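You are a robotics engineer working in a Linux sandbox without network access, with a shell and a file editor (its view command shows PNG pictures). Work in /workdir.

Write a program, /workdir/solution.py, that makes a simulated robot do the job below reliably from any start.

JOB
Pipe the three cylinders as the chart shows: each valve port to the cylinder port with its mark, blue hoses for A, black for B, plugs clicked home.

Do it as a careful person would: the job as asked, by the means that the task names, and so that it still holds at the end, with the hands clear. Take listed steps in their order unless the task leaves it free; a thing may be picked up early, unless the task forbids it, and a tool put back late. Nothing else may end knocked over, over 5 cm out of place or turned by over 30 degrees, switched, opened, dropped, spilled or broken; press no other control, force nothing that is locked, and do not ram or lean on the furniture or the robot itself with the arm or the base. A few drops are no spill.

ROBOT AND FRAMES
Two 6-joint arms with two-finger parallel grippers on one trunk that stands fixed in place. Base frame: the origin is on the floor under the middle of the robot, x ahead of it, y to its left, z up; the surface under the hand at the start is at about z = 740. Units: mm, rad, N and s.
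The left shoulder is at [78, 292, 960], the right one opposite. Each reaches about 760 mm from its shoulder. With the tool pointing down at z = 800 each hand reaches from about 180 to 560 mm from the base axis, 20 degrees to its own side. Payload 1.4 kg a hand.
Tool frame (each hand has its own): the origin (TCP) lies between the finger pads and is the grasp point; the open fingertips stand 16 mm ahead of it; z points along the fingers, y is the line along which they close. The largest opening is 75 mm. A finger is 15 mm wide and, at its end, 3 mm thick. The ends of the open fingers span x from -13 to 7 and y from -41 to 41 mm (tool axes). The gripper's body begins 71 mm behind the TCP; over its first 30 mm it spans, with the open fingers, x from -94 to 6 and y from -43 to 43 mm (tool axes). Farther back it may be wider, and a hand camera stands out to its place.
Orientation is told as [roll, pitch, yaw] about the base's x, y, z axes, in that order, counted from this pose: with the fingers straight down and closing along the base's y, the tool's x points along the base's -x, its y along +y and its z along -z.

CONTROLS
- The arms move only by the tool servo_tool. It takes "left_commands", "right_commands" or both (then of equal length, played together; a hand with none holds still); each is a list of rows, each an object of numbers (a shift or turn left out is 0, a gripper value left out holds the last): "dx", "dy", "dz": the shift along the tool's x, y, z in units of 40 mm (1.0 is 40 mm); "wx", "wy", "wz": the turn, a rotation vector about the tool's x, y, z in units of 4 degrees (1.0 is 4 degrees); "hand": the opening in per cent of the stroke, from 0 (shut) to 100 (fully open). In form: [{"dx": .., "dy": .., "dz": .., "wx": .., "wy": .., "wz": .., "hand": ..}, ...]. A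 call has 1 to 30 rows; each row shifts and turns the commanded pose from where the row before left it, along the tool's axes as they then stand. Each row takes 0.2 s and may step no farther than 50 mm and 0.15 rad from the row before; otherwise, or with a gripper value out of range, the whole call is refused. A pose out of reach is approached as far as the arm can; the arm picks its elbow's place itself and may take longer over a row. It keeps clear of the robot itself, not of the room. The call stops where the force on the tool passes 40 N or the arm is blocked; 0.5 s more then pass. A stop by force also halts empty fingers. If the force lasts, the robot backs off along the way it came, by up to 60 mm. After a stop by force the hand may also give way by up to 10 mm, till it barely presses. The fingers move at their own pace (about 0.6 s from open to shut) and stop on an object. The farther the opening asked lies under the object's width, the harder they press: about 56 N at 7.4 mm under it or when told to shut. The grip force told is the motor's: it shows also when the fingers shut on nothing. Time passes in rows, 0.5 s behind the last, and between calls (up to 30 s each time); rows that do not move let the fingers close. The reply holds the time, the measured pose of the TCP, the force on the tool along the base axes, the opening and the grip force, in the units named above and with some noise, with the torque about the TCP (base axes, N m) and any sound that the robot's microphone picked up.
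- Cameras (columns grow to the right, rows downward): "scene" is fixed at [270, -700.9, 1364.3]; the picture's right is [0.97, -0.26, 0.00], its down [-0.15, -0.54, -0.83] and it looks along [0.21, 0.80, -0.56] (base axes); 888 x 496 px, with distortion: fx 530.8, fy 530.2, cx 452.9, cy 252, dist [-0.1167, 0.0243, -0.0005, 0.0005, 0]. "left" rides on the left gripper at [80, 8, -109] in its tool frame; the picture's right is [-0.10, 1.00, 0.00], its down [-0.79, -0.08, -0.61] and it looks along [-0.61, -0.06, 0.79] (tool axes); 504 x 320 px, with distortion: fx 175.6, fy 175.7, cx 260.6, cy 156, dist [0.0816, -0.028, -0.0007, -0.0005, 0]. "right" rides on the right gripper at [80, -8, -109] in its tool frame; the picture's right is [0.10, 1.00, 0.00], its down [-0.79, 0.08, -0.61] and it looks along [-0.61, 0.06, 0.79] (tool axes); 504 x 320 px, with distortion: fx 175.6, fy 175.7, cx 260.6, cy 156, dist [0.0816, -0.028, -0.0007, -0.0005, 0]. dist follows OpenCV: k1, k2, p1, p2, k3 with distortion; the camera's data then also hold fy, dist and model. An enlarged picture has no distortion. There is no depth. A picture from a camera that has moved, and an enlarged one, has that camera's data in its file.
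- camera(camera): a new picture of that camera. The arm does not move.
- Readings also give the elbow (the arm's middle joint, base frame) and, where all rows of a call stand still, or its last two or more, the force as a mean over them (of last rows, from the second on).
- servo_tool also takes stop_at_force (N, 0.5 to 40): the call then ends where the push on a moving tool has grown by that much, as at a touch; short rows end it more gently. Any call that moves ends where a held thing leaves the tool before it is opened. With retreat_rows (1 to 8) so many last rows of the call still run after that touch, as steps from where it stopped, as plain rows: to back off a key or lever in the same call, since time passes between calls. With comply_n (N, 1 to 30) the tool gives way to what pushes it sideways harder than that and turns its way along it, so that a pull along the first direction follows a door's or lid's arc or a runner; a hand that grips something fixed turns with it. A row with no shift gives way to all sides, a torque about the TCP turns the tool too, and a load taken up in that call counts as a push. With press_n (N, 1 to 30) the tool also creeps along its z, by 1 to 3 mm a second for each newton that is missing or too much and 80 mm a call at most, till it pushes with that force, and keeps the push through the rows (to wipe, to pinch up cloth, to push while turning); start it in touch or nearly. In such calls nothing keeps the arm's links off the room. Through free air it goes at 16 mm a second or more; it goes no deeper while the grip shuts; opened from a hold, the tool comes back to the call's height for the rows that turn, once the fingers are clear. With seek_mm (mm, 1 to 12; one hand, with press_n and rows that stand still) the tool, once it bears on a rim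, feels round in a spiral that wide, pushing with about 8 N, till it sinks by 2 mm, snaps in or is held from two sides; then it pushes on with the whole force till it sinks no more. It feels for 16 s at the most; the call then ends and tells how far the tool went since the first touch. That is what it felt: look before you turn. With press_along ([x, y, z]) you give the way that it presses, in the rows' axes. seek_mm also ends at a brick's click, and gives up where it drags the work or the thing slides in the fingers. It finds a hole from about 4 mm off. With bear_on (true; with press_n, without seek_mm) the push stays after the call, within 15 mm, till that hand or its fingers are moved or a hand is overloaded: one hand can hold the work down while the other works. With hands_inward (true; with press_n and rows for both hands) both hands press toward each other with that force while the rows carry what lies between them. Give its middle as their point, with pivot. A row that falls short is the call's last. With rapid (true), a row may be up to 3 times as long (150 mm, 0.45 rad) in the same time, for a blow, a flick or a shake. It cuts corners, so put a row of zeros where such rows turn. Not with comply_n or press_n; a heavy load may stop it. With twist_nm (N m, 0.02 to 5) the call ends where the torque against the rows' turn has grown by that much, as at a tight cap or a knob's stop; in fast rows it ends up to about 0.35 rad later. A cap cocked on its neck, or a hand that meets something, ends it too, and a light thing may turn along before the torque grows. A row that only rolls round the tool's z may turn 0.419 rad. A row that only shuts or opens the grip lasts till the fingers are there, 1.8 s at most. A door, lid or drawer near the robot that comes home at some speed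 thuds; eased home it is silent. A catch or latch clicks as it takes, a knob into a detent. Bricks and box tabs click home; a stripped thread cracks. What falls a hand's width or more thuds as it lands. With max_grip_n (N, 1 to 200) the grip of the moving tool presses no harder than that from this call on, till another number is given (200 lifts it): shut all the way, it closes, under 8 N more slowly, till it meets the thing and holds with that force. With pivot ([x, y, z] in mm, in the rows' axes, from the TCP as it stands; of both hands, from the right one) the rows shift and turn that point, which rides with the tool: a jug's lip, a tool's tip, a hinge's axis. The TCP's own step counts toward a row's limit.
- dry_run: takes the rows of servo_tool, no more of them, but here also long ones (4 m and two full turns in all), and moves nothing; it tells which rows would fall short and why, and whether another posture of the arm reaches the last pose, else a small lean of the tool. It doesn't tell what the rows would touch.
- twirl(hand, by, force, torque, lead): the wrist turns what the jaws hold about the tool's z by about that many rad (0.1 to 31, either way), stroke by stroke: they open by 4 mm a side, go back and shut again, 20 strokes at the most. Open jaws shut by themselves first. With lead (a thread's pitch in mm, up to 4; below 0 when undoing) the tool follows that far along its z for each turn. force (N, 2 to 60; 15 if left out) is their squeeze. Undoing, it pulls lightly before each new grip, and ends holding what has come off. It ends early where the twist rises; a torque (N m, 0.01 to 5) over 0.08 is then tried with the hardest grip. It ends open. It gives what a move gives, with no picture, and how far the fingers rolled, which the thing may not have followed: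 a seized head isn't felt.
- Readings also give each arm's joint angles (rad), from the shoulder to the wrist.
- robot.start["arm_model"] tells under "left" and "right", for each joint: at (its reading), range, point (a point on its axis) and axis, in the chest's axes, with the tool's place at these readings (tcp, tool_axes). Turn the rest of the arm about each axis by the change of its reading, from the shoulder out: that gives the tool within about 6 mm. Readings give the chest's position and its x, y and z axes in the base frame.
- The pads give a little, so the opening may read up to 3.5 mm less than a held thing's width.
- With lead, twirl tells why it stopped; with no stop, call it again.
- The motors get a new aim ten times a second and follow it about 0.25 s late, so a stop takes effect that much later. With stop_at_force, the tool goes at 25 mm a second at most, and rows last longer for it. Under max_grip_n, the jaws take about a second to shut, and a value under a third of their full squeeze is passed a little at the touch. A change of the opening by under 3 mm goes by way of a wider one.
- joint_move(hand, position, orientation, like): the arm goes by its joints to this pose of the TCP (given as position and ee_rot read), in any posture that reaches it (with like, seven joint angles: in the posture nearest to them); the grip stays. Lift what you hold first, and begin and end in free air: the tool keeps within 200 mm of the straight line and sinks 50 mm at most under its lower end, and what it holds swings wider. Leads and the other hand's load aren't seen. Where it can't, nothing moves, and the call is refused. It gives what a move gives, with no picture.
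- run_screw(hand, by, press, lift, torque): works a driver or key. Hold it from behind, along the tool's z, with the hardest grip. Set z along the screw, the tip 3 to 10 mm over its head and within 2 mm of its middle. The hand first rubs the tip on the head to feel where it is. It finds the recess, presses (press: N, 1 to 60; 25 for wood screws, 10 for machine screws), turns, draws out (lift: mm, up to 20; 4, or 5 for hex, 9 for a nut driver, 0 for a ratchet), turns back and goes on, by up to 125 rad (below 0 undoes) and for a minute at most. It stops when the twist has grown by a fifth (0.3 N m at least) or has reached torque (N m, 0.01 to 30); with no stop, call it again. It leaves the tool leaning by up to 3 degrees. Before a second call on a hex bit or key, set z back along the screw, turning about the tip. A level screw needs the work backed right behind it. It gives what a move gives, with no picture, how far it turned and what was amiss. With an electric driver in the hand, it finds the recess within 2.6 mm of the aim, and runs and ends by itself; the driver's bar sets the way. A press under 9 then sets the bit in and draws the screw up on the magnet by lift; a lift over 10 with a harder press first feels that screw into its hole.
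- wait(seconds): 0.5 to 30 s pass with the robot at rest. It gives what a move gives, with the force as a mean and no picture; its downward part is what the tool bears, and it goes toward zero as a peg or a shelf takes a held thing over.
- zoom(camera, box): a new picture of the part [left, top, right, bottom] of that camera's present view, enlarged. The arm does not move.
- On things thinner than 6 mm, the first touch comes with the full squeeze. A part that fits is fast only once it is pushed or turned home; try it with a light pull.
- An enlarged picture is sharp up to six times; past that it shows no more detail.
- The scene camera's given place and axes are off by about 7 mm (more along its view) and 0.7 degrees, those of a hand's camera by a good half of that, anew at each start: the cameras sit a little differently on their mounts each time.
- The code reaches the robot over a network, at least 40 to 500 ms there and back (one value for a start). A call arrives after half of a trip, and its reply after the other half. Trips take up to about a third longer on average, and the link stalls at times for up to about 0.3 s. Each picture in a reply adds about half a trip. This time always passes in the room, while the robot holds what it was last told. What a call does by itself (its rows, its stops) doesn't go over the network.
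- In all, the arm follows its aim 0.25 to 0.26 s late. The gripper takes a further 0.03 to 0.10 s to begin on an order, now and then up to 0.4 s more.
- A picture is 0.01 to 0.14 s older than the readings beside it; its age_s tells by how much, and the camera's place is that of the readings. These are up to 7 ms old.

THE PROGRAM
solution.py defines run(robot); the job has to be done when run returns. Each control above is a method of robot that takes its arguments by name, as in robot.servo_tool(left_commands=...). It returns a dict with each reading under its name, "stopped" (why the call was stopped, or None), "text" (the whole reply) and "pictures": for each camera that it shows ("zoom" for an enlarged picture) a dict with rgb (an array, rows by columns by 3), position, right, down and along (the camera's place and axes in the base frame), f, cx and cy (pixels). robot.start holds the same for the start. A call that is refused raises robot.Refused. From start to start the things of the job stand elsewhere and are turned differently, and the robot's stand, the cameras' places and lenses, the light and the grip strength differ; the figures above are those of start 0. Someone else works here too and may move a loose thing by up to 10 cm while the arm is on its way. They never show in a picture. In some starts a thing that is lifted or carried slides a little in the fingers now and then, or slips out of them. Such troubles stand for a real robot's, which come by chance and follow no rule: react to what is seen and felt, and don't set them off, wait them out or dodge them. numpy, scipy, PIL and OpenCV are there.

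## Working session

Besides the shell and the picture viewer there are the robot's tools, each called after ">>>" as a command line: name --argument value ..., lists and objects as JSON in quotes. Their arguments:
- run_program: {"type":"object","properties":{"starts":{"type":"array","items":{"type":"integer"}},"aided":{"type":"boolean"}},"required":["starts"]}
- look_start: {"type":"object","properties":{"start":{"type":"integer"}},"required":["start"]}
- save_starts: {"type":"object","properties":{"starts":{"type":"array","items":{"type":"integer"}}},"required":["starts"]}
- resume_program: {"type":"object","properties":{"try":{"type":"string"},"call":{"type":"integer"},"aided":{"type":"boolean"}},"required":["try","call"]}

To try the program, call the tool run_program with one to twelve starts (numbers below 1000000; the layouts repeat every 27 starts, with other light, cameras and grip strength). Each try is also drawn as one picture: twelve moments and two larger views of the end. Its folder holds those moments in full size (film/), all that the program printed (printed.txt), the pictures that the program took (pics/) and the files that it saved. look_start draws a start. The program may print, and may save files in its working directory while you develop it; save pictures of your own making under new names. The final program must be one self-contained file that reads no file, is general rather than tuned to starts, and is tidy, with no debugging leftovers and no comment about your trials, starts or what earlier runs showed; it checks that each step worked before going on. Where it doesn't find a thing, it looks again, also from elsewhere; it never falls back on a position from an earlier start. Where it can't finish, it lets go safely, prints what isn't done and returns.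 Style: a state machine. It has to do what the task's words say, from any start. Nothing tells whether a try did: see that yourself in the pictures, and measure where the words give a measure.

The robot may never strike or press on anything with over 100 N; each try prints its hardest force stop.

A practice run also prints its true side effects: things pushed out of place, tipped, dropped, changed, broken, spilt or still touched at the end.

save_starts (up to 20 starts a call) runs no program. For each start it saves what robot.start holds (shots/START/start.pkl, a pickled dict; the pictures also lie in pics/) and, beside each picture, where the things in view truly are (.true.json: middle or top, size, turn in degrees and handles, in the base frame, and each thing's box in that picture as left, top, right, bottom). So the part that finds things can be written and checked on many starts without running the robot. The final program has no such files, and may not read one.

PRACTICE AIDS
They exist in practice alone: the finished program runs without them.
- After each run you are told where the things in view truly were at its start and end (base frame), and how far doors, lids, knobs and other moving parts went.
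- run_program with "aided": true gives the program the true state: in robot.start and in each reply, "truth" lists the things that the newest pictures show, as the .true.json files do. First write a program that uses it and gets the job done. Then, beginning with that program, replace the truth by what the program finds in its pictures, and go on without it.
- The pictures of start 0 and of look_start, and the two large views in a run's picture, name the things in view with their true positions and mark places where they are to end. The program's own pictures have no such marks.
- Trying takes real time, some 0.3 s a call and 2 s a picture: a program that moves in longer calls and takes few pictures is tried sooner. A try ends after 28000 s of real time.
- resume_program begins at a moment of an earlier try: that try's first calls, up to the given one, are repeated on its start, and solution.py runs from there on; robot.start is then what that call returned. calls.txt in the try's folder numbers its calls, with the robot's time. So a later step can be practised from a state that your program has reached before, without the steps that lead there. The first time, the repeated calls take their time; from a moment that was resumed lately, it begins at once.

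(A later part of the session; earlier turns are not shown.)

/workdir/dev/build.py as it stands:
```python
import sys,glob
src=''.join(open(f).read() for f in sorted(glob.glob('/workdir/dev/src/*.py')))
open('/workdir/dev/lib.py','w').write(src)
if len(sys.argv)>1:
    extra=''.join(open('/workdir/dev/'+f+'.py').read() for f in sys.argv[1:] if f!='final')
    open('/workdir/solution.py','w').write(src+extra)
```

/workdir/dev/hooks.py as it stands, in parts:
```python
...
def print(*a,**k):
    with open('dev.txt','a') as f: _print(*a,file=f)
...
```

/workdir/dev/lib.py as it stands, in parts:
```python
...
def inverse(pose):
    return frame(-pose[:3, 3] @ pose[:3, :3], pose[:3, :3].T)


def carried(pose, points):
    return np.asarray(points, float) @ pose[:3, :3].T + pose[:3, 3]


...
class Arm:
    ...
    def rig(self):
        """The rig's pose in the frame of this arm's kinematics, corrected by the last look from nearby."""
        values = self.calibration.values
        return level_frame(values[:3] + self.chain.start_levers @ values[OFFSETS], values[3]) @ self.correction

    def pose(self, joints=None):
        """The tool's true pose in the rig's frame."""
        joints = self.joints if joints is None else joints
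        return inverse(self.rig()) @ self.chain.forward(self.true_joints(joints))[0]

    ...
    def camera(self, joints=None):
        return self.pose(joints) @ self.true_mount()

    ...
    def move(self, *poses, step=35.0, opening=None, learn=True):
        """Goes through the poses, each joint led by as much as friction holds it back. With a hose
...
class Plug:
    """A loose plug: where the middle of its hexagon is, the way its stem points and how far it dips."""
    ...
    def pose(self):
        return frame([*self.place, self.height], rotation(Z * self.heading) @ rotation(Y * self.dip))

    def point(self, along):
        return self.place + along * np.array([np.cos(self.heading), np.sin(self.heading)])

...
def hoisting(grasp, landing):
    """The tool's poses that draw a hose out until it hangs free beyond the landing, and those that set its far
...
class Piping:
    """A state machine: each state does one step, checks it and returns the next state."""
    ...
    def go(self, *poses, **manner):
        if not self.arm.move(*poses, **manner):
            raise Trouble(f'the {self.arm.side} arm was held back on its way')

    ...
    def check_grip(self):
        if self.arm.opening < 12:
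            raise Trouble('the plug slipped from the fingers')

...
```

```bash
cd /workdir/dev; cat src/g_job.py; cat hooks.py lim.py scene.py
```

```text
# ---------------------------------------------------------------- the job

STEM = STEM_TIP - HEX_END
STAND_OFF = 18.0
SURE_PLUG = 0.8
MAX_TROUBLES = 14
MAX_MOVES = 30
SURVEY_TILES = {STROKE: ((0, 0, 176, 112), (164, 0, 340, 112), (328, 0, 504, 112), (172, 84, 348, 196)),
                0: ((60, 84, 250, 205), (270, 84, 460, 205))}
SURVEY_PLACES = ((-225, 20, 275), (-205, 200, 245), (-205, -200, 245), (-170, 90, 200), (-170, -90, 200))
CALIBRATION_VIEWS = (((-90, 280, 150), 0, 30, (0, 272, 50)), ((-130, 300, 160), 55, 25, (0, 344, 50)),
                     ((-150, 80, 170), -65, 30, (0, 0, 60)), ((-60, 50, 130), 0, 30, (0, 50, 60)))
MAX_TRIES = 7


def name(port):
    return ' '.join(port)


class Piping:
    """A state machine: each state does one step, checks it and returns the next state."""

    def __init__(self, robot):
        self.robot, self.random = robot, np.random.default_rng(0)
        self.arms = [Arm(robot, side) for side in ('right', 'left')]
        self.arm = self.arms[1]
        self.plugged, self.plugs, self.hoses, self.misses, self.tables = set(), [], [], [], []
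        self.planner, self.move, self.overview, self.held, self.home, self.tries = None, None, None, None, None, 0
        self.offset, self.fumbles, self.troubles = np.zeros(3), 0, 0

    def run(self):
        state = self.calibrate
        while state is not None:
            try:
                state = state()
            except (Trouble, self.robot.Refused) as trouble:
                print(f'{state.__name__}: {trouble}')
                self.troubles += 1
                state = self.recover if self.troubles < MAX_TROUBLES + 5 else None
            if state in (self.calibrate, self.survey) and (self.troubles >= MAX_TROUBLES or len(self.misses) >= MAX_MOVES):
                state = None
        self.finish()

    # ---- moves

    def anchored(self, pose):
        """The pose, drawn in as far as a held plug's hose needs if its other end is plugged."""
        if self.held is None or other_port(self.move.port) not in self.plugged:
            return pose
        way = carried(pose @ self.held, -X * BOOT_END) - carried(home_pose(other_port(self.move.port)), -X * BOOT_END)
        return shifted(pose, -unit(way) * max(np.linalg.norm(way) - HOSE_REACH, 0))

    def travel(self, goal, opening=None):
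        """Takes the working arm to the goal, by way of higher places if the straight way is not clear."""
        arm, room = self.arm, Room(self.plugged)
        arm.take_up_aim()
        arm.correction = np.eye(4)
        start, width = arm.pose(), max(arm.opening, opening or 0)
        margin = min(15, room.clearance(arm, start, width), room.clearance(arm, goal, width)) - 2
        first, last = (self.anchored(frame((min(pose[0, 3], -120), pose[1, 3], max(pose[2, 3], 150)), pose[:3, :3]))
                       for pose in (start, goal))
        drawn_in = shifted(start, [-25, 40 * arm.sign, 60])
        for detour in ([], [last], [first], [first, last], [shifted(start, 50 * Z), shifted(goal, 50 * Z)], [drawn_in]):
            if all(arm.solve(pose, margin=0.05) is not None for pose in detour):
                passed = [arm.pose(joints) for joints in arm.path([*detour, goal], 15)]
                if all(room.clearance(arm, pose, width) > margin
                       and pose[2, 3] > min(start[2, 3], goal[2, 3]) - 15 for pose in passed):
                    return self.go(*detour, goal, opening=opening)
        raise Trouble(f'the {arm.side} arm has no clear way')

    def go(self, *poses, **manner):
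        if not self.arm.move(*poses, **manner):
            raise Trouble(f'the {self.arm.side} arm was held back on its way')

    def steer(self, goal, point, tolerance, step):
        """Moves until a point of the tool is on the line along which it has to go on."""
        for _ in range(5):
            self.go(goal, step=step)
            miss = carried(self.arm.pose(), point) - carried(goal, point)
            if np.linalg.norm(miss * ([0.3, 1, 1] if self.held is not None else [1, 1, 0.3])) < tolerance:
                break

    def close_on(self, grasp, depth=2):
        """From above the thing: goes down until the fingertips touch the table, and shuts them."""
        arm = self.arm
        self.steer(grasp.pose(22), np.zeros(3), 1.2, step=20)
        arm.move(grasp.pose(-depth), step=9, learn=False)
        arm.push(grasp.pose(grasp.rise(16) - grasp.rise(grasp.opening()) - depth), -Z, [2] * 4, opening=0)

    def let_go(self, retreat):
        self.arm.ease()
        self.arm.set_fingers(26)
        self.held, self.arm.towing, self.fumbles = None, False, 0
        self.arm.move(retreat, step=18, learn=False)

    def check_grip(self):
        if self.arm.opening < 12:
            raise Trouble('the plug slipped from the fingers')

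    def park(self):
        arm = self.arm
        self.travel(inverse(arm.rig()) @ frame((240, arm.sign * 420, 990), tool_axes(0, 0.25)), STROKE)

    def switch_to(self, arm):
        if arm is not self.arm:
            self.park()
            self.arm = arm

    def look_at_rig(self, pose, point):
        self.travel(pose, STROKE)
        pictures = [Picture(self.arm), close_up(self.arm, point, 3)]
        return locate(self.arm, pictures, rig_edges(self.plugged), self.random)

    # ---- states

    def calibrate(self):
        """Each arm finds its own fingers, then the rig, and looks at it from several sides."""
        for arm, other in (self.arms, self.arms[::-1]):
            if len(arm.calibration.views) >= 3:
                continue
            self.switch_to(arm)
            if not arm.calibration.views:
                find_fingers(arm, Picture(arm), self.random)
                if other.calibration.views:
                    arm.calibration.expect(slice(0, 4), other.calibration.values[:4], [10, 10, 6, 0.02])
            mirror = np.array([1, arm.sign, 1])
            poses = [frame(mirror * place, tool_axes(0, 0.4)) for place in (
                (-110, 90, 230), (-150, 60, 220), (-120, 200, 220), (-130, -40, 230), (-70, 130, 230))]
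            if not any(arm.solve(pose) is not None and self.look_at_rig(pose, [0, pose[1, 3], 60]) for pose in poses):
                raise Trouble('the rig is not in sight')
            for place, heading, tilt, point in CALIBRATION_VIEWS:
                pose = frame(mirror * place, tool_axes(np.radians(heading * arm.sign), np.radians(tilt)))
                if arm.solve(pose) is not None:
                    self.look_at_rig(pose, mirror * point)
            if len(arm.calibration.views) < 3:
                raise Trouble('the rig was made out in too few views')
        return self.survey

    def survey(self):
        """Maps the table, from another place each time, until there is a move to make."""
        if len(self.plugged) == len(PORTS):
            return self.inspect
        if len(self.tables) == len(SURVEY_PLACES):
            raise Trouble('no plug can be taken')
        place = np.array(SURVEY_PLACES[len(self.tables)]) * [1, self.arm.sign, 1]
        for arm, tilt in ((arm, tilt) for arm in sorted(self.arms, key=lambda arm: arm is not self.arm)
                          for tilt in (0.12, 0.2, 0.3)):
            pose = frame(place, tool_axes(0.1 * arm.sign, tilt))
            if arm.solve(pose) is not None and (abs(place[1]) < 50 or arm.sign * place[1] > 0):
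                break
        else:
            raise Trouble('no arm reaches the place to look from')
        self.switch_to(arm)
        self.travel(pose, STROKE)
        pictures = [Picture(arm)] + [Picture(arm, box) for box in SURVEY_TILES[STROKE]]
        locate(arm, pictures, rig_edges(self.plugged), self.random)
        arm.set_fingers(0)
        pictures += [Picture(arm, box) for box in SURVEY_TILES[0]]
        if not self.tables:
            self.plugs = []
        self.tables.append(
            TableMap([(picture, arm.camera(picture.joints)) for picture in pictures[::-1]], (-330, -560), (20, 560)))
        return self.count

    def unseen(self, colour):
        """How many loose plugs of this colour have not been found."""
        return (sum(colour_of(port) == colour for port in PORTS if port not in self.plugged)
                - sum(plug.colour == colour for plug in self.plugs))

    def count(self):
        """Finds the loose plugs on the newest map; takes a closer look at what only may be one."""
        arm, table, looks = self.arm, self.tables[-1], 0
        for plug in sorted(table.plugs('blue', self.random) + table.plugs('black', self.random),
                           key=lambda plug: -plug.score):
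            if self.unseen(plug.colour) > 0 and plug.score > 0.4 and looks < 10 and stands_apart(plug, self.plugs):
                if plug.score < SURE_PLUG:
                    looks += 1
                    view, spine = View(arm), carried(inverse(arm.camera()) @ plug.pose(), np.outer((-22, 0, 27), X))
                    if not view.shows(view.pixels(spine), 0).all():
                        arm.set_fingers(STROKE * (arm.opening < STROKE / 2))
                    plug = examine(arm, plug, self.random)
                if plug is not None and stands_apart(plug, self.plugs):
                    self.plugs.append(plug)
        return self.plan

    def plan(self):
        """Works out which ends belong together and chooses the next move."""
        hoses, loops = [], find_loops(self.tables[0], self.plugged)
        for colour in COLOURS.values():
            ends = [plug for plug in self.plugs if plug.colour == colour] + [
                port for port in self.plugged if colour_of(port) == colour and other_port(port) not in self.plugged]
            hoses += find_hoses(self.tables, colour, ends, self.unseen(colour), self.hoses, loops)
        self.planner = Planner(self.arms, self.plugged, self.tables[0], self.plugs, hoses, loops, self.misses)
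        self.move = self.planner.choose(may_drag=len(self.tables) > 1)
        if self.move is None:
            return self.survey
        self.hoses, self.tables = remembered(hoses, self.hoses), []
        self.misses.append(self.move.grasp)
        self.switch_to(self.move.grasp.arm)
        self.travel(self.move.grasp.pose(HOVER), self.move.grasp.opening())
        self.overview = Picture(self.arm)
        locate(self.arm, [self.overview], rig_edges(self.plugged), self.random, least=130)
        return self.pick if self.move.port else self.drag

    def drag(self):
        """Takes a hose, and lifts it until its plug comes to lie where it can be taken."""
        arm, piece = self.arm, self.move.grasp.plug
        table = TableMap([(self.overview, arm.camera(self.overview.joints))], (-330, -560), (20, 560))
        grasp = replace(self.move.grasp, plug=table.centred(piece))
        if not grasp.fits(self.planner.room):
            grasp = self.planner.grasp(grasp.plug, arm, not grasp.forward(), ANY_TILT)
            if grasp is None:
                raise Trouble('there is no room to take the hose')
            self.go(grasp.pose(HOVER), opening=grasp.opening())
        self.close_on(grasp, depth=4)
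        if arm.opening > 6.5:
            raise Trouble(f'the fingers shut to {arm.opening:.0f} mm, not on one hose')
        top, down = map(self.move.grasp.carrying, (self.move.landing, self.move.spot))
        arm.towing = True
        arm.move(grasp.pose(45), top, learn=False)
        arm.move(down, learn=False)
        self.let_go(shifted(down, HOVER * Z))
        return self.survey

    def pick(self):
        """Looks at the plug from close by, takes it and lifts it."""
        arm, grasp = self.arm, self.move.grasp
        plug = examine(arm, grasp.plug, self.random)
        if plug is None:
            raise Trouble('the plug is not where it was seen')
        grasp = replace(grasp, plug=plug)
        if not grasp.fits(self.planner.room):
            grasp = self.planner.grasp(plug, arm, not grasp.forward(), (grasp.tilt,))
        if grasp is None:
            raise Trouble('there is no room to take the plug')
        if (grasp.swing, grasp.lean) != (self.move.grasp.swing, self.move.grasp.lean):
            arm.move(grasp.pose(HOVER), opening=grasp.opening())
        self.close_on(grasp)
        if not 13 < arm.opening < 18.2:
            raise Trouble(f'the fingers shut to {arm.opening:.0f} mm, not on the plug alone')
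        self.held, arm.towing = grasp.held(), True
        self.go(self.anchored(grasp.pose(HOVER)))
        self.check_grip()
        return self.lay_down if self.move.spot else self.hoist if self.move.landing else self.align

    def hoist(self):
        """Lifts the plug until its hose hangs free of all that lay over it, then lays the hose back on top.
        The far plug comes down slowly, so that the table stops its swing near the middle."""
        arm, landing = self.arm, self.move.landing
        rise, arc = hoisting(self.move.grasp, landing)
        self.hoses = [hose for hose in self.hoses if self.move.grasp.plug not in hose.ends]
        self.go(*rise, learn=False)
        arm.towing = False
        self.go(arc[0], step=2.2, learn=False)
        self.go(*arc[1:], step=16, learn=False)
        self.check_grip()
        self.hoses.append(Hose((self.move.grasp.plug, landing), None, NO_LINK))
        arm.towing = True
        return self.align

    def lay_down(self):
        """Lays the held plug on the chosen spot, to be taken anew."""
        spot = self.move.grasp.at(self.move.spot)
        self.travel(self.anchored(spot.pose(50)))
        self.arm.move(spot.pose(2), step=18, learn=False)
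        self.let_go(shifted(self.arm.pose(), HOVER * Z))
        self.relink(self.move.spot)
        return self.survey

    def relink(self, end):
        """Notes where the plug that was taken is now."""
        for hose in self.hoses:
            hose.ends = tuple(end if old is self.move.grasp.plug else old for old in hose.ends)

    def sight(self, learn=True):
        """Sees how the held plug sits in the fingers, and where the hand is before the rig."""
        arm = self.arm
        self.check_grip()
        close = close_up(arm, carried(arm.pose() @ self.held, 5 * X), 5.5)
        hidden, close.hidden = close.hidden, np.zeros_like(close.hidden)
        for doubt in (spread([4.5, 0.8, 3], [3, 8, 2]), spread([6, 1, 4], [3, 15, 3])):
            held, agreement = fit_plug(close, arm.true_mount(), self.move.grasp.plug.colour, self.held, doubt, self.random)
            if agreement > PLUG_AGREEMENT:
                break
        else:
            raise Trouble('the plug is not made out in the fingers')
        self.held, close.hidden = unrolled(held, self.held), hidden
        pictures = [Picture(arm), close_up(arm, PORTS[self.move.port], 2.2), close]
        for picture in pictures:
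            picture.hide(carried(inverse(arm.true_mount()) @ self.held, grid((-45, 16), (-10, 10), (-10, 10))))
        return locate(arm, pictures, rig_edges(self.plugged), self.random, learn)

    def aim(self):
        """Chooses how the held plug is to lie in its port."""
        self.home = insertion(self.arm, self.move.port, self.held, Room(self.plugged))
        if self.home is None:
            raise Trouble(f'the plug sits too badly in the fingers for {name(self.move.port)}')

    def tool_at(self, depth):
        """The tool's pose with the stem so deep in the port."""
        return self.home @ frame(X * (depth - STEM)) @ inverse(self.held)

    def tip(self):
        """Where the stem's tip is, from the mouth of the port."""
        return carried(self.arm.pose() @ self.held, X * STEM_TIP) - PORTS[self.move.port]

    def align(self):
        """Brings the plug before its port, and sees exactly how both lie."""
        self.aim()
        self.travel(self.anchored(shifted(self.tool_at(-STAND_OFF), [-35, 0, 35])))
        for gap in (STAND_OFF, STAND_OFF + 20):
            self.steer(self.tool_at(-gap), np.zeros(3), 5, step=15)
            if self.sight():
                self.aim()
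                self.tries, self.offset = 0, 0.6 * Z
                return self.enter
        raise Trouble('the rig is not made out from before the port')

    def enter(self):
        """Slides the stem into the bore, and looks whether it is in. If it has met the rim instead,
        the next aim allows for how far off it was."""
        arm, correction = self.arm, self.arm.correction
        arm.sounds = ''
        self.steer(shifted(self.tool_at(-4), self.offset), carried(self.held, X * STEM_TIP), 0.8, step=7)
        arm.move(shifted(self.tool_at(9), self.offset), step=3.5, learn=False)
        arm.push(shifted(self.tool_at(11), self.offset), X, (2, 4, 5, 5))
        seen, tip = self.sight(learn=False), self.tip()
        arm.correction = correction
        if 'snap' in arm.sounds or seen and tip[0] > 4 and np.linalg.norm(tip[1:]) < 2.5:
            return self.press
        miss = seen * tip + self.random.normal(0, 0.3 * self.tries, 3)
        self.offset = np.clip(self.offset - 0.8 * miss, -9, 9) * [0, 1, 1]
        return self.back_out

    def back_out(self):
        self.arm.move(shifted(self.arm.pose(), -X * (max(self.tip()[0], 0) + 14)), step=7, learn=False)
        self.arm.take_up_aim()
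        self.tries += 1
        if self.tries >= MAX_TRIES:
            raise Trouble(f'the plug does not go into {name(self.move.port)}')
        self.aim()
        return self.enter

    def press(self):
        """Pushes the plug, harder each time, until it is heard to snap home."""
        arm = self.arm
        for force in (24, 28):
            arm.push(shifted(self.tool_at(STEM + 2), self.offset / 2), X, [*np.arange(8, force + 1, 2), force])
            arm.push(arm.pose(), X, (8, 2))
            if 'snap' in arm.sounds:
                return self.release
        self.tries += 2
        return self.back_out

    def release(self):
        self.plugged.add(self.move.port)
        self.relink(self.move.port)
        self.let_go(shifted(self.arm.pose(), [-12, 0, 60]))
        return self.confirm

    def confirm(self):
        """Sees that the plug has stayed in its port."""
        if stands_empty(self.arm, self.move.port, self.random):
            self.plugged.remove(self.move.port)
            raise Trouble(f'the plug has come out of {name(self.move.port)}')
        self.misses, self.troubles = [], 0
        return self.survey

    def inspect(self):
        """Looks at every port once more, in case a later move has drawn a plug out."""
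        for arm in sorted(self.arms, key=lambda arm: arm is not self.arm):
            self.switch_to(arm)
            for across in arm.sign * np.array([50, 270]):
                pose = frame((-110, across, 215), tool_axes(0, TILT))
                if arm.solve(pose) is not None and self.look_at_rig(pose, [0, across, 60]):
                    self.plugged -= {port for port in PORTS if abs(PORTS[port][1] - across) < 80
                                     and stands_empty(arm, port, self.random)}
        return None if len(self.plugged) == len(PORTS) else self.survey

    def recover(self):
        """Frees the hand, a held plug being laid on the table first, and starts over from a fresh look."""
        arm, pose = self.arm, self.arm.pose()
        self.tables, self.fumbles = [], self.fumbles + 1
        if self.held is not None and arm.opening > 12 and self.fumbles < 4:
            grasp, plug = self.move.grasp, pose @ self.held
            move = self.planner.handover(grasp.plug, self.move.port, [grasp]) if self.fumbles == 1 else None
            below = Plug(grasp.plug.colour, np.clip(plug[:2, 3], *OPEN_TABLE), np.arctan2(plug[1, 0], plug[0, 0]))
            self.move.spot = below if self.fumbles > 1 else grasp.plug if move is None else move.spot
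            if pose[0, 3] > -70 and pose[2, 3] > 40:
                arm.move(shifted(pose, -30 * X), step=10, learn=False)
            return self.lay_down
        if pose[2, 3] < HOVER or arm.towing:
            up = pose[:3, :3] @ [-np.sin(TILT), 0, -np.cos(TILT)]
            retreats = [shifted(pose, HOVER * up + aside) for aside in (0, [-15, 30 * arm.sign, 0], [-40, 70 * arm.sign, 0])]
            self.let_go(next((retreat for retreat in retreats if arm.solve(retreat, margin=0.05) is not None), pose))
        self.fumbles = 0
        return self.calibrate

    def finish(self):
        """Takes both hands clear and tells what is left."""
        try:
            self.park()
        except (Trouble, self.robot.Refused) as trouble:
            print(f'finish: {trouble}')
        left = [name(port) for port in PORTS if port not in self.plugged]
        print('Not done: no plug is home in ' + ', '.join(left) if left else 'All six hoses are piped.')


def run(robot):
    Piping(robot).run()

# ======== development hooks
import os as _os, pickle as _pk, sys as _sys, time as _time
np.set_printoptions(precision=1, suppress=True, linewidth=170)
_J=[None];_CPU={};_N=[0];_T0=_time.time();_CALLS=[0];_MOV=[];_TRUTH=[None]
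_print=print
def print(*a,**k):
    with open('dev.txt','a') as f: _print(*a,file=f)
def note(kind,**kw):
    _os.makedirs('rec',exist_ok=True);_pk.dump(dict(kind=kind,call=_CALLS[0],**kw),open('rec/%04d_%s.pkl'%(_N[0],kind),'wb'));_N[0]+=1
class Spy:
    def __init__(s,r):
        s.r=r;s.start=r.start;s.Refused=r.Refused;s.last=None;note('start',start=r.start)
    def __getattr__(s,name):
        def f(**kw):
            s.last=getattr(s.r,name)(**kw);_CALLS[0]+=1
            if s.last.get('stopped') or 'out of reach' in s.last['text']: print('   !',_CALLS[0],name,str(s.last.get('stopped'))[:75],[l[:170] for l in s.last['text'].split('\n') if 'out of reach' in l])
            ex=[k for k in s.last if not k.startswith(('left','right','chest','stop','text','time','pictures','truth','taken')) and 'times' not in k]
            if ex: print('   extra',_CALLS[0],{k:s.last[k] for k in ex})
            return s.last
        return f
def _who():
    f=_sys._getframe(2)
    while f.f_code.co_name in('stands_empty','<setcomp>','close_up','examine','sight','_ex','<listcomp>'): f=f.f_back
    return f.f_code.co_name
_pi=Picture.__init__
def _init(s,arm,box=None):
    _pi(s,arm,box);r=arm.robot.last;d=dict(list(r['pictures'].values())[0]);d['rgb']=cv2.imencode('.png',d['rgb'])[1]
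    s.no=_N[0];s.truth=r.get('truth')
    note('pic',side=arm.side,box=box,data=d,opening=arm.opening,angles=arm.angles,corr=arm.correction,values=arm.calibration.values,cov=arm.calibration.covariance,by=_who(),truth=s.truth,plugged=set(_J[0].plugged),held=_J[0].held,port=_J[0].move and _J[0].move.port,colour=_J[0].move and _J[0].move.grasp.plug.colour,other={a.side:(a.calibration.values,) for a in _J[0].arms})
Picture.__init__=_init
_fit=Edges.fit;_Q=[]
def _f(s,*a,**k):
    r=_fit(s,*a,**k);_Q.append((r[2],round(float(r[3]),2)));return r
Edges.fit=_f
_loc=locate
def locate(arm,pictures,*a,**k):
    _Q.clear();arm.correction=np.eye(4);pred=arm.calibration.predict(arm,pictures[0].joints)[0];ok=_loc(arm,pictures,*a,**k);r=arm.camera(pictures[0].joints) if ok else None
    tw=None if r is None else twist_between(pred,r)*[1,1,1,57.3,57.3,57.3]
    note('loc',nos=[p.no for p in pictures],camera=r,values=arm.calibration.values,corr=arm.correction)
    print('   loc',pictures[0].no,_who(),arm.side,max(_Q,key=lambda q:q[0]*q[1]),tw);return ok
_play=Arm.play
def _p(s,aims,opening=None):
    q0=s.joints;r=_play(s,aims,opening);_MOV.append(dict(side=s.side,q0=q0,aims=np.array(aims),q=s.joints,ok=r,known=s.aim_known,call=_CALLS[0],by=_sys._getframe(1).f_code.co_name,lag=s.lag,droop=s.droop));return r
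Arm.play=_p

def _fmt(e): return '%s(%.0f,%.0f,%.0f|%.2f)'%(e.colour[:3],*e.place,np.degrees(e.heading),e.score) if isinstance(e,Plug) else e[0][0]+e[1]
def _wrap(n):
    f=getattr(Piping,n)
    def g(s):
        c=_CALLS[0];t=_time.time()
        if n in('pick','align','recover','drag','enter'): print(n,'call',c,'pic',_N[0])
        t=_time.process_time()
        try: r=f(s)
        finally: _CPU[n]=_CPU.get(n,0)+_time.process_time()-t
        if n=='count': print('   count',len(s.plugs),'unseen',s.unseen('blue'),s.unseen('black'))
        if n=='release': print('HOME',_fmt(s.move.port),'tries',s.tries,'n',len(s.plugged))
        if n=='pick': print('   gap',s.arm.opening)
        return r
    g.__name__=n;setattr(Piping,n,g)
for _n in 'calibrate survey count drag hoist plan pick lay_down align enter back_out press release confirm inspect recover'.split(): _wrap(_n)
_ch=Planner.choose
def choose(s,*a,**k):
    t=_time.time();hoses=s.hoses;m=_ch(s,*a,**k);F=lambda e:'?' if e is None else _fmt(e)
    note('plan',hoses=[(h.ends,h.route,h.margin) for h in hoses] and [([(e.colour,e.place,e.heading,e.score,e.height,e.dip) if isinstance(e,Plug) else e for e in h.ends],h.route,h.margin) for h in hoses],args=(a,k))
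    if m is None: print('PLAN none',len(_J[0].tables),'pic',_N[0])
    else: print('PLAN %.0fs'%(_time.time()-t),m.grasp.arm.side,_fmt(m.grasp.plug),'sw %.0f ln %.0f t %.0f gc %.1f'%(np.degrees(m.grasp.swing),np.degrees(m.grasp.lean),np.degrees(m.grasp.tilt),m.grasp.cost),'->',_fmt(m.port) if m.port else 'DRAG',m.spot and _fmt(m.spot),'c %.0f'%m.cost,'' if m.landing is None else 'land '+_fmt(m.landing),'pic',_N[0])
    print('   links',*['%s-%s:%.0f'%(*map(F,h.ends),h.margin) for h in hoses]);return m
Planner.choose=choose
_push=Arm.push
def _pu(s,pose,d,forces,**k):
    r=_push(s,pose,d,forces,**k);J=_J[0]
    if J.held is not None and d[0]: print('   push',forces[-1],carried(inverse(J.home)@s.pose()@J.held,X*STEM_TIP)-X*HEX_END,s.robot.last[s.side+'_force'],s.opening)
    return r
Arm.push=_pu
_steer=Piping.steer
def _st(s,goal,point,*a,**k):
    c=_CALLS[0];r=_steer(s,goal,point,*a,**k);print('   steer',_CALLS[0]-c,carried(s.arm.pose(),point)-carried(goal,point));return r
Piping.steer=_st
_fp=fit_plug
def fit_plug(picture,camera,colour,expected,doubt,random):
    r=_fp(picture,camera,colour,expected,doubt,random);w=_who();note('fit',no=picture.no,camera=camera,colour=colour,expected=expected,pose=r[0],score=r[1],by=w)
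    print('   fit',w,picture.no,'%.2f'%r[1],twist_between(np.eye(4),inverse(expected)@r[0])*[1,1,1,57.3,57.3,57.3],_EX[0] if w in('count','pick') else '');return r
_exa=examine;_EX=['']
def _ex(arm,plug,random):
    _EX[0]=_fmt(plug);return _exa(arm,plug,random)
examine=_ex
_si=Piping.sight
def sight(s,**k):
    r=_si(s,**k);print('   tip',s.tip(),r);return r
Piping.sight=sight
def run(robot):
    J=_J[0]=Piping(Spy(robot))
    try: J.run()
    except BaseException:
        import traceback;print(traceback.format_exc());_print(traceback.format_exc()[-600:])
    _pk.dump(_MOV,open('moves.pkl','wb'));print('CPU',{k:round(v) for k,v in _CPU.items()});print('END calls',_CALLS[0],'real %.0f'%(_time.time()-_T0));_print(len(J.plugged),'plugged')
MAX_TROUBLES=5;MAX_MOVES=9

_go=Piping.go
def go(s,*p,**k):
    _go(s,*p,**k)
    if _sys._getframe(1).f_code.co_name=='hoist' and len(p)>1: s.robot.camera(camera='scene');print('   hoist',_CALLS[0],(s.arm.pose()@s.held)[:3,3],(s.arm.pose()-p[-1])[:3,3])
Piping.go=go
```

```bash
cd /workdir/dev; cp -r src src_bak6; python3 build.py final; cat exp1.py; echo ----; cat ld.py; echo ----; cat st.py; echo ----; cat rv.py; echo ---; cat pl.py; echo ---; cat sc.py; ls ../runs | tail -15
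```

```text
def _tr(s,tag):
    r=s.robot.camera(camera='scene');a=s.arm;top=(a.pose()@s.held)[:3,3];T=[t for t in r['truth'] if 'air' in t['name']]
    t=max(T,key=lambda t:t['top_z']);b=carried(a.rig(),top);C=np.unique((np.array(t['corners'])-[*b[:2],740]).round().astype(int),axis=0)
    print('TR',tag,_CALLS[0],'top',top,*C[np.argsort(-C[:,2])],(np.array(t['centre'])-[*b[:2],740]).round(),t['top_z']-740)
def hoist(s):
    arm,landing=s.arm,s.move.landing;rise,arc=hoisting(s.move.grasp,landing);_tr(s,'start')
    s.go(*rise,learn=False);arm.towing=False
    for k in range(10): _tr(s,'hang')
    s.robot.wait(seconds=5)
    for k in range(4): _tr(s,'hang5')
    s.go(arc[0],step=2.2,learn=False)
    for k in range(4): _tr(s,'set')
    for p in arc[1:]:
        s.go(p,step=16,learn=False);_tr(s,'arc');_tr(s,'arc')
    return None
Piping.hoist=hoist;Piping.finish=lambda s:None
----
import sys,glob,re
for d in sorted(glob.glob('/workdir/runs/%s*'%sys.argv[1])):
    out=[];cur=None;home=False
    for l in open(d+'/dev.txt'):
        if l.startswith('PLAN') and 'land' in l and 'DRAG' not in l:
            m=re.findall(r'\((-?\d+),(-?\d+),(-?\d+)',l);cur=(re.search(r'-> (\w+)',l).group(1),l.split()[2][0],m[0],m[-1]);home=False
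        elif l.startswith('HOME') and cur: home=True
        elif l.startswith('   links') and cur and home:
            w=[x for x in l.split() if cur[0] in x];e=re.search(r'\((-?\d+),(-?\d+),(-?\d+)',w[0]) if w else None
            out.append('%s%s %s,%s>%s,%s=%s'%(cur[0],cur[1],*cur[2][:2],*cur[3][:2],','.join(e.groups()) if e else '?'));cur=None
    print(d.split('start')[-1],' | '.join(out))
----
import sys,glob,re,collections
# one line per start: sequence of outcomes
for d in sorted(glob.glob('/workdir/runs/%s*'%sys.argv[1])):
    out=[]
    for l in open(d+'/dev.txt'):
        if l.startswith('HOME'): w=l.split();out.append(w[1]+('' if w[3]=='0' else '('+w[3]+')'))
        elif l.startswith('PLAN none'): out.append('-')
        elif l.startswith('PLAN') and ' None c' not in l: out.append('D' if 'DRAG' in l else 'H')
        elif re.match(r'\w+: ',l) and not l.startswith('Not'): out.append('['+l.strip().replace('the ','')[:44]+']')
        elif 'Traceback' in l: out.append('CRASH')
        elif l.startswith('END'): out.append(l.strip()[4:])
    s=[];
    for o in out:
        if s and s[-1][0]==o: s[-1][1]+=1
        else: s.append([o,1])
    t=' '.join(o+('x%d'%n if n>1 else '') for o,n in s);t=re.sub(r'(.{12,}?)\1{1,}',r'{\1}*',t)
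    print(d.split('/')[-1],t)
----
from fake import *
import re
# rv.py run:from:count  maps at each PLAN with the logged move
ims=[]
for arg in sys.argv[1:]:
    n,k,c=arg.split(':');R=Run(n);S=surveys(R);L=[l for l in open(R.dir+'/dev.txt') if re.match(r'PLAN \d',l) and int(l.split()[-1])>=int(k)][:int(c)]
    for l in L:
        no=int(l.split()[-1]);first=[s for s in S if s<=no][-1];prev=[s for s in S if s<first]
        pl=[i for i in R.kind('plan') if i<no];t=open(R.dir+'/dev.txt').read();before=t[:t.index(l)].split('\n');none=[b for b in before if b.startswith('PLAN')][-1:]
        if none and none[0].startswith('PLAN none'): first=[s for s in S if s<=no][-1-int(none[0].split()[2])]
        M=survey_at(R,first);im=mapimg(M,[],1.0,rgbmap(M));pts=[np.array(m,float) for m in re.findall(r'\((-?\d+),(-?\d+),',l)]
        for ends,route,m in R.get(pl[-1])['hoses']:
            if any(e is not None and isinstance(e[1],str) for e in ends):
                for q in route[::2]: cv2.circle(im,M.f(q),1,(0,255,255),-1)
        cv2.circle(im,M.f(pts[0]),12,(0,0,255),1)
        if len(pts)>1: cv2.arrowedLine(im,M.f(pts[0]),M.f(pts[1]),(0,0,255),1,tipLength=.05)
        im=label(im[:305,20:-20],n+' '+re.sub(r'\|[\d.]+','',l[9:-1]));ims.append(cv2.resize(im,None,fx=.72,fy=.72,interpolation=cv2.INTER_AREA))
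mont(ims,'/workdir/v/a.png',2)
---
from fake import *
import time
# pl.py run:picno[:h] ... offline planning on a recorded survey
ims=[];rnd=np.random.default_rng(0)
def F(e): return '?' if e is None else '%s(%.0f,%.0f,%.0f)'%(e.colour[:3],*e.place,np.degrees(e.heading)) if isinstance(e,Plug) else e[0][0]+e[1]
for arg in sys.argv[1:]:
    n,k,*opt=arg.split(':');R=Run(n);first=[s for s in surveys(R) if s<=int(k)][-1]
    for i in R.kind('pic'):
        if i<first and (r:=R.get(i))['box'] is None: R.arms[r['side']].calibration.values=r['values']
    M=survey_at(R,first);P=[];plugged=M.plugged;un=lambda c:sum(colour_of(p)==c for p in PORTS if p not in plugged)-sum(p.colour==c for p in P)
    for p in sorted(M.plugs('blue',rnd)+M.plugs('black',rnd),key=lambda p:-p.score):
        if p.score>.715 and un(p.colour)>0 and stands_apart(p,P): P.append(p)
    t=time.time();H=[];LP=find_loops(M,plugged)
    for c in COLOURS.values(): H+=find_hoses([M],c,[p for p in P if p.colour==c]+[p for p in plugged if colour_of(p)==c and other_port(p) not in plugged],un(c),[],LP)
    t1=time.time();PL=Planner(list(R.arms.values()),plugged,M,P,H,LP,[]);m=PL.choose(True)
    print(arg,'%.1fs %.1fs'%(t1-t,time.time()-t1),*['%s-%s:%.0f'%(*map(F,h.ends),h.margin) for h in H if not all(isinstance(e,Plug) for e in h.ends)])
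    im=mapimg(M,P,1.0,rgbmap(M))
    for h in H:
        for q in h.route: cv2.circle(im,M.f(q),1,(0,255,255),-1)
    if m:
        print('  ->',m.grasp.arm.side,F(m.grasp.plug),m.port and F(m.port),m.spot and F(m.spot),m.landing and F(m.landing)+' h%.0f'%m.landing.height,'t %.0f gc %.0f'%(np.degrees(m.grasp.tilt),m.grasp.cost),'c %.0f'%m.cost)
        pts=[m.grasp.plug.place]+([m.landing.place] if m.landing is not None else [])+[m.spot.place if m.spot else PORTS[m.port][:2]]
        for a,b in zip(pts,pts[1:]): cv2.arrowedLine(im,M.f(a),M.f(b),(0,0,255),1,tipLength=.05)
    ims.append(cv2.resize(label(im[:305,20:-20],arg),None,fx=.72,fy=.72,interpolation=cv2.INTER_AREA))
mont(ims,'/workdir/v/a.png',2)
---
import sys,glob,cv2
from mont import mont
# sc.py run[:first:count] scene pictures
ims=[]
for a in sys.argv[1:]:
    p=a.split(':');fs=sorted(glob.glob('/workdir/runs/%s/pics/*_scene.png'%p[0]))[1:]
    if len(p)>1: fs=fs[int(p[1]):int(p[1])+int(p[2])]
    for f in fs:
        im=cv2.imread(f)[:,120:600].copy();cv2.putText(im,f.split('/')[-1],(3,14),0,.5,(0,255,255),1);ims.append(im)
mont(ims,'/workdir/v/a.png',3)
026_start3
026_start7
026_start8
027_start10
027_start11
027_start12
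027_start14
027_start15
027_start3
027_start7
027_start8
028_start10
028_start11
029_start11
030_start11
```

```bash
cd /workdir/dev; python3 ld.py 027 | cut -c1-200; python3 st.py 027 | cut -c1-600
```

```text
10 v3Br -52,-129>-105,-460=-130,-453,-90 | v3Ar -86,-248>-105,-422=-227,-406,-105 | v1Bl -88,354>-105,422=?
11 v1Bl -53,248>-105,422=?
12 v1Al -138,185>-105,460=-102,446,83 | v1Bl -40,288>-105,422=-76,428,87 | v3Br -109,-167>-105,-460=? | v3Ar -73,-252>-105,-422=-99,-392,-82 | v2Al -213,277>-105,384=-115,332,59
14 v3Br -44,-184>-105,-460=-106,-422,-79 | v3Ar -205,-268>-105,-422=-107,-399,-62 | v1Bl -125,284>-105,422=-239,399,111 | v1Al -76,191>-125,425=?
15 v3Ar -97,-352>-105,-422=-20,-399,-68 | v3Br -45,-146>-105,-460=-24,-419,-49 | v1Bl -104,310>-105,422=-130,423,92 | c1Ar -182,-289>-105,-165=-205,-104,-131 | v2Br -220,-201>-130,-384=-136,-353,-71
3 v3Ar -56,-339>-105,-422=-116,-390,-81 | v3Br -91,-155>-105,-460=?
7 v3Ar -91,-308>-105,-422=-100,-388,-89 | v3Br -36,219>-105,-460=-97,-411,-83 | v1Al -129,130>-105,460=-230,434,123 | v1Bl -85,266>-105,422=-224,408,111 | v2Br -214,-193>-130,-384=-158,-384,-81
8 v3Br -109,-181>-105,-460=-104,-413,-80 | v3Ar -69,-276>-105,-422=-105,-421,-66 | v1Bl -36,222>-105,422=-15,377,64 | v1Al -127,197>-125,425=?
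027_start10 v3B c3B v3A c3A v1B - D [drag: fingers shut to 16 mm, not on one hose{] -x5 [survey: no plug can be taken}*] calls 688 real 1872
027_start11 v1B - D{ - D [drag: left arm was held back on its way]}* - D - D - H [pick: plug is not where it was seen] - D - D calls 523 real 1467
027_start12 v1A c1A v1B c1B v3B(1) - D - D c3B v3A c3A H v2B v2A c2B(1) Dx2 c2A calls 913 real 2189
027_start14 v3B c3B v3A c3A v1B c1B v1A{ - D - D - D}* - Dx3 calls 883 real 2258
027_start15 v3A c3A v3B c3B v1B(1) c1B [hoist: left arm was held back on its way] [align: plug sits too badly in fingers for va] c1A(3) Dx2 v1A v2A v2B Dx2 c2B{ - D - D - D}* c2A(3) calls 1322 real 3060
027_start3 v3A c3A v3B{ -x5 [survey: no plug can be taken]}* - D H [pick: plug is not where it was seen] - D - D H D [align: right arm was held back on its way] - D - [align: right arm was held back on its way] [lay_down: right arm was held back on its way] calls 693 real 2103
027_start7 v3A c3A v3B c3B v1A c1A v1B c1B v2A v2B(2) c2B - D c2A calls 821 real 2077
027_start8 v3B c3B v3A c3A v1B(2) - D c1B v1A - D - D - CRASH [IndexError: index -4 is out of bounds for ax] calls 586 real 1475
```

```bash
cd /workdir/dev; cat > exp2.py <<'EOF'

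def _far(s):
    r=s.robot.camera(camera='scene');a=s.arm;P=a.pose()@s.held;T=[t for t in r['truth'] if 'air' in t['name']]
    t=max(T,key=lambda t:t['top_z']);C=carried(inverse(a.rig()),np.array(t['corners']))
    far=C[np.linalg.norm(C-P[:3,3],axis=1).argmax()]
    return P[:3,3],np.degrees(np.arcsin(P[2,0])),far
VARS={'old':(110,((0,466),(200,463),(300,420),(420,320),(520,170)),16),
      'z445':(110,((0,445),(200,445),(300,410),(420,320),(520,170)),16),
      'z425':(110,((0,425),(260,425),(420,320),(520,170)),16),
      'z445slow':(110,((0,445),(200,445),(300,410),(420,320),(520,170)),9)}
def hoist(s):
    global TOWING,TOWING_ARC
    arm,landing=s.arm,s.move.landing;g=s.move.grasp
    for rep in range(3):
      for nm,(TOWING,TOWING_ARC,st) in VARS.items():
        arm.towing=True
        rise,arc=hoisting(g,landing)
        s.go(*rise,learn=False);arm.towing=False
        a=_far(s)
        s.go(arc[0],step=2.2,learn=False);b=_far(s)
        s.go(*arc[1:],step=st,learn=False);s.robot.wait(seconds=0.5);c=_far(s)
        I=lambda v:np.round(v).astype(int)
        print('TR',nm,'pitch',I([a[1],b[1],c[1]]),'hang',I(a[2]-a[0]),'set',I(b[0]),I(b[2]),'end',I(c[2]),'want',I(landing.point(-22)))
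        s.check_grip()
        g=replace(g,plug=Plug(g.plug.colour,c[0][:2],landing.heading+np.pi*(rep%2==0)))
    return None
Piping.hoist=hoist;Piping.finish=lambda s:None
EOF
python3 build.py hooks lim exp2
```

```text
(no output)
```

>>> run_program --starts '[11,12,8,14]' --aided true

```text
start 11: the program ran to its end; ended at 566 s after 299 calls; force stops 0; side effects: pp black hose3 a is still touched; picture: runs/031_start11/film.png
truly, at the start (base frame, mm): blue air hose middle [296.0, -63.0, 743.0]; blue hose plug middle [297.0, 165.0, 748.0], turned 0.0 degrees; blue hose plug middle [295.0, -292.0, 748.0], turned 180.0 degrees; black air hose middle [344.0, 117.0, 744.0]; black hose plug middle [323.0, 345.0, 748.0], turned 5.0 degrees; black hose plug middle [364.0, -111.0, 748.0], turned -178.0 degrees; blue air hose middle [362.0, -4.0, 743.0]; blue hose plug middle [374.0, 224.0, 748.0], turned -2.0 degrees; blue hose plug middle [353.0, -232.0, 748.0], turned 179.0 degrees; black air hose middle [415.0, 51.0, 743.0]; black hose plug middle [422.0, 279.0, 748.0], turned -2.0 degrees; black hose plug middle [407.0, -177.0, 748.0], turned 178.0 degrees; blue air hose middle [425.0, -45.0, 743.0]; blue hose plug middle [444.0, 183.0, 748.0], turned -5.0 degrees; blue hose plug middle [406.0, -273.0, 748.0], turned 175.0 degrees; black air hose middle [476.0, 20.0, 743.0]
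truly, at the end (base frame, mm): blue air hose middle [296.0, -63.0, 743.0]; blue hose plug middle [297.0, 165.0, 748.0], turned 0.0 degrees; blue hose plug middle [295.0, -292.0, 748.0], turned 180.0 degrees; black air hose middle [343.0, 115.0, 743.0]; black hose plug middle [323.0, 343.0, 748.0], turned 4.0 degrees; black hose plug middle [363.0, -113.0, 748.0], turned -176.0 degrees; blue air hose middle [362.0, -4.0, 743.0]; blue hose plug middle [374.0, 224.0, 748.0], turned -3.0 degrees; blue hose plug middle [353.0, -232.0, 748.0], turned 179.0 degrees; black air hose middle [417.0, 50.0, 743.0]; black hose plug middle [422.0, 278.0, 748.0], turned 1.0 degrees; black hose plug middle [407.0, -179.0, 748.0], turned 178.0 degrees; blue air hose middle [425.0, -36.0, 743.0]; blue hose plug middle [434.0, 192.0, 748.0], turned 0.0 degrees; blue hose plug middle [407.0, -264.0, 748.0], turned 175.0 degrees; black air hose middle [403.0, 200.0, 784.0]
0 plugged

start 12: the program ran to its end; ended at 630 s after 297 calls; force stops 0; side effects: pp blue hose2 a is still touched; picture: runs/031_start12/film.png
truly, at the start (base frame, mm): blue air hose middle [261.0, 48.0, 743.0]; blue hose plug middle [255.0, 276.0, 748.0], turned 1.0 degrees; blue hose plug middle [267.0, -181.0, 748.0], turned -179.0 degrees; black air hose middle [299.0, 48.0, 743.0]; black hose plug middle [292.0, 276.0, 748.0], turned 2.0 degrees; black hose plug middle [307.0, -181.0, 748.0], turned -178.0 degrees; blue air hose middle [340.0, -42.0, 743.0]; blue hose plug middle [330.0, 186.0, 748.0], turned 3.0 degrees; blue hose plug middle [350.0, -270.0, 748.0], turned -177.0 degrees; black air hose middle [365.0, 59.0, 743.0]; black hose plug middle [371.0, 288.0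, 748.0], turned -2.0 degrees; black hose plug middle [359.0, -169.0, 748.0], turned 178.0 degrees; blue air hose middle [398.0, -29.0, 743.0]; blue hose plug middle [402.0, 200.0, 748.0], turned -1.0 degrees; blue hose plug middle [394.0, -257.0, 748.0], turned 179.0 degrees; black air hose middle [418.0, 60.0, 743.0]
truly, at the end (base frame, mm): blue air hose middle [261.0, 48.0, 743.0]; blue hose plug middle [255.0, 276.0, 748.0], turned 1.0 degrees; blue hose plug middle [267.0, -181.0, 748.0], turned -179.0 degrees; black air hose middle [301.0, 48.0, 743.0]; black hose plug middle [292.0, 276.0, 748.0], turned 6.0 degrees; black hose plug middle [307.0, -181.0, 748.0], turned -178.0 degrees; blue air hose middle [355.0, 239.0, 789.0]; blue hose plug middle [366.0, 60.0, 912.0], turned -173.0 degrees; black air hose middle [367.0, 59.0, 743.0]; black hose plug middle [371.0, 288.0, 748.0], turned -2.0 degrees; black hose plug middle [359.0, -169.0, 748.0], turned 178.0 degrees; blue air hose middle [398.0, -29.0, 743.0]; blue hose plug middle [402.0, 200.0, 748.0], turned -1.0 degrees; blue hose plug middle [394.0, -257.0, 748.0], turned 179.0 degrees; black air hose middle [418.0, 60.0, 743.0]; black hose plug middle [428.0, 288.0, 748.0], turned -3.0 degrees
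0 plugged

start 8: the program ran to its end; ended at 654 s after 301 calls; force stops 0; side effects: pp black hose2 b is still touched; picture: runs/031_start8/film.png
truly, at the start (base frame, mm): blue air hose middle [324.0, -147.0, 743.0]; blue hose plug middle [298.0, 77.0, 748.0], turned 14.0 degrees; blue hose plug middle [297.0, -372.0, 748.0], turned 167.0 degrees; black air hose middle [319.0, -65.0, 744.0]; black hose plug middle [344.0, 155.0, 748.0], turned 11.0 degrees; black hose plug middle [295.0, -287.0, 748.0], turned -170.0 degrees; blue air hose middle [377.0, -78.0, 743.0]; blue hose plug middle [391.0, 150.0, 748.0], turned -3.0 degrees; blue hose plug middle [363.0, -306.0, 748.0], turned 176.0 degrees; black air hose middle [404.0, -5.0, 743.0]; black hose plug middle [399.0, 223.0, 748.0], turned 1.0 degrees; black hose plug middle [409.0, -234.0, 748.0], turned -179.0 degrees; blue air hose middle [446.0, -97.0, 743.0]; blue hose plug middle [444.0, 132.0, 748.0], turned 0.0 degrees; blue hose plug middle [447.0, -325.0, 748.0], turned -180.0 degrees; black air hose middle [486.0, -58.0, 743.0]
truly, at the end (base frame, mm): blue air hose middle [325.0, -148.0, 743.0]; blue hose plug middle [298.0, 76.0, 748.0], turned 14.0 degrees; blue hose plug middle [297.0, -372.0, 748.0], turned 167.0 degrees; black air hose middle [345.0, -68.0, 746.0]; black hose plug middle [345.0, 159.0, 748.0], turned 1.0 degrees; black hose plug middle [296.0, -285.0, 748.0], turned 155.0 degrees; blue air hose middle [364.0, -115.0, 743.0]; blue hose plug middle [390.0, 106.0, 748.0], turned -25.0 degrees; blue hose plug middle [361.0, -343.0, 748.0], turned 173.0 degrees; black air hose middle [410.0, -278.0, 785.0]; black hose plug middle [431.0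, -489.0, 748.0], turned -172.0 degrees; black hose plug middle [414.0, -102.0, 908.0], turned -4.0 degrees; blue air hose middle [446.0, -97.0, 743.0]; blue hose plug middle [444.0, 132.0, 748.0], turned 0.0 degrees; blue hose plug middle [447.0, -325.0, 748.0], turned -180.0 degrees; black air hose middle [486.0, -58.0, 743.0]
0 plugged

start 14: the program ran to its end; ended at 646 s after 303 calls; force stops 0; side effects: pp black hose3 b is still touched; picture: runs/031_start14/film.png
truly, at the start (base frame, mm): blue air hose middle [254.0, -39.0, 743.0]; blue hose plug middle [246.0, 189.0, 748.0], turned 2.0 degrees; blue hose plug middle [262.0, -267.0, 748.0], turned -178.0 degrees; black air hose middle [305.0, 25.0, 743.0]; black hose plug middle [302.0, 253.0, 748.0], turned 1.0 degrees; black hose plug middle [308.0, -204.0, 748.0], turned -179.0 degrees; blue air hose middle [329.0, -91.0, 743.0]; blue hose plug middle [344.0, 137.0, 748.0], turned -4.0 degrees; blue hose plug middle [314.0, -319.0, 748.0], turned 176.0 degrees; black air hose middle [356.0, 55.0, 743.0]; black hose plug middle [344.0, 283.0, 748.0], turned 3.0 degrees; black hose plug middle [369.0, -173.0, 748.0], turned -177.0 degrees; blue air hose middle [384.0, -36.0, 743.0]; blue hose plug middle [393.0, 192.0, 748.0], turned -2.0 degrees; blue hose plug middle [375.0, -265.0, 748.0], turned 178.0 degrees; black air hose middle [421.0, 43.0, 743.0]
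truly, at the end (base frame, mm): blue air hose middle [254.0, -39.0, 743.0]; blue hose plug middle [246.0, 189.0, 748.0], turned 2.0 degrees; blue hose plug middle [262.0, -267.0, 748.0], turned -178.0 degrees; black air hose middle [305.0, 25.0, 743.0]; black hose plug middle [302.0, 253.0, 748.0], turned 1.0 degrees; black hose plug middle [308.0, -204.0, 748.0], turned -179.0 degrees; blue air hose middle [329.0, -91.0, 743.0]; blue hose plug middle [344.0, 137.0, 748.0], turned -4.0 degrees; blue hose plug middle [314.0, -319.0, 748.0], turned 176.0 degrees; black air hose middle [357.0, 55.0, 743.0]; black hose plug middle [344.0, 283.0, 748.0], turned 3.0 degrees; black hose plug middle [369.0, -173.0, 748.0], turned -177.0 degrees; blue air hose middle [384.0, -37.0, 743.0]; blue hose plug middle [393.0, 191.0, 748.0], turned -2.0 degrees; blue hose plug middle [375.0, -265.0, 748.0], turned 178.0 degrees; black air hose middle [336.0, -214.0, 784.0]
0 plugged
```

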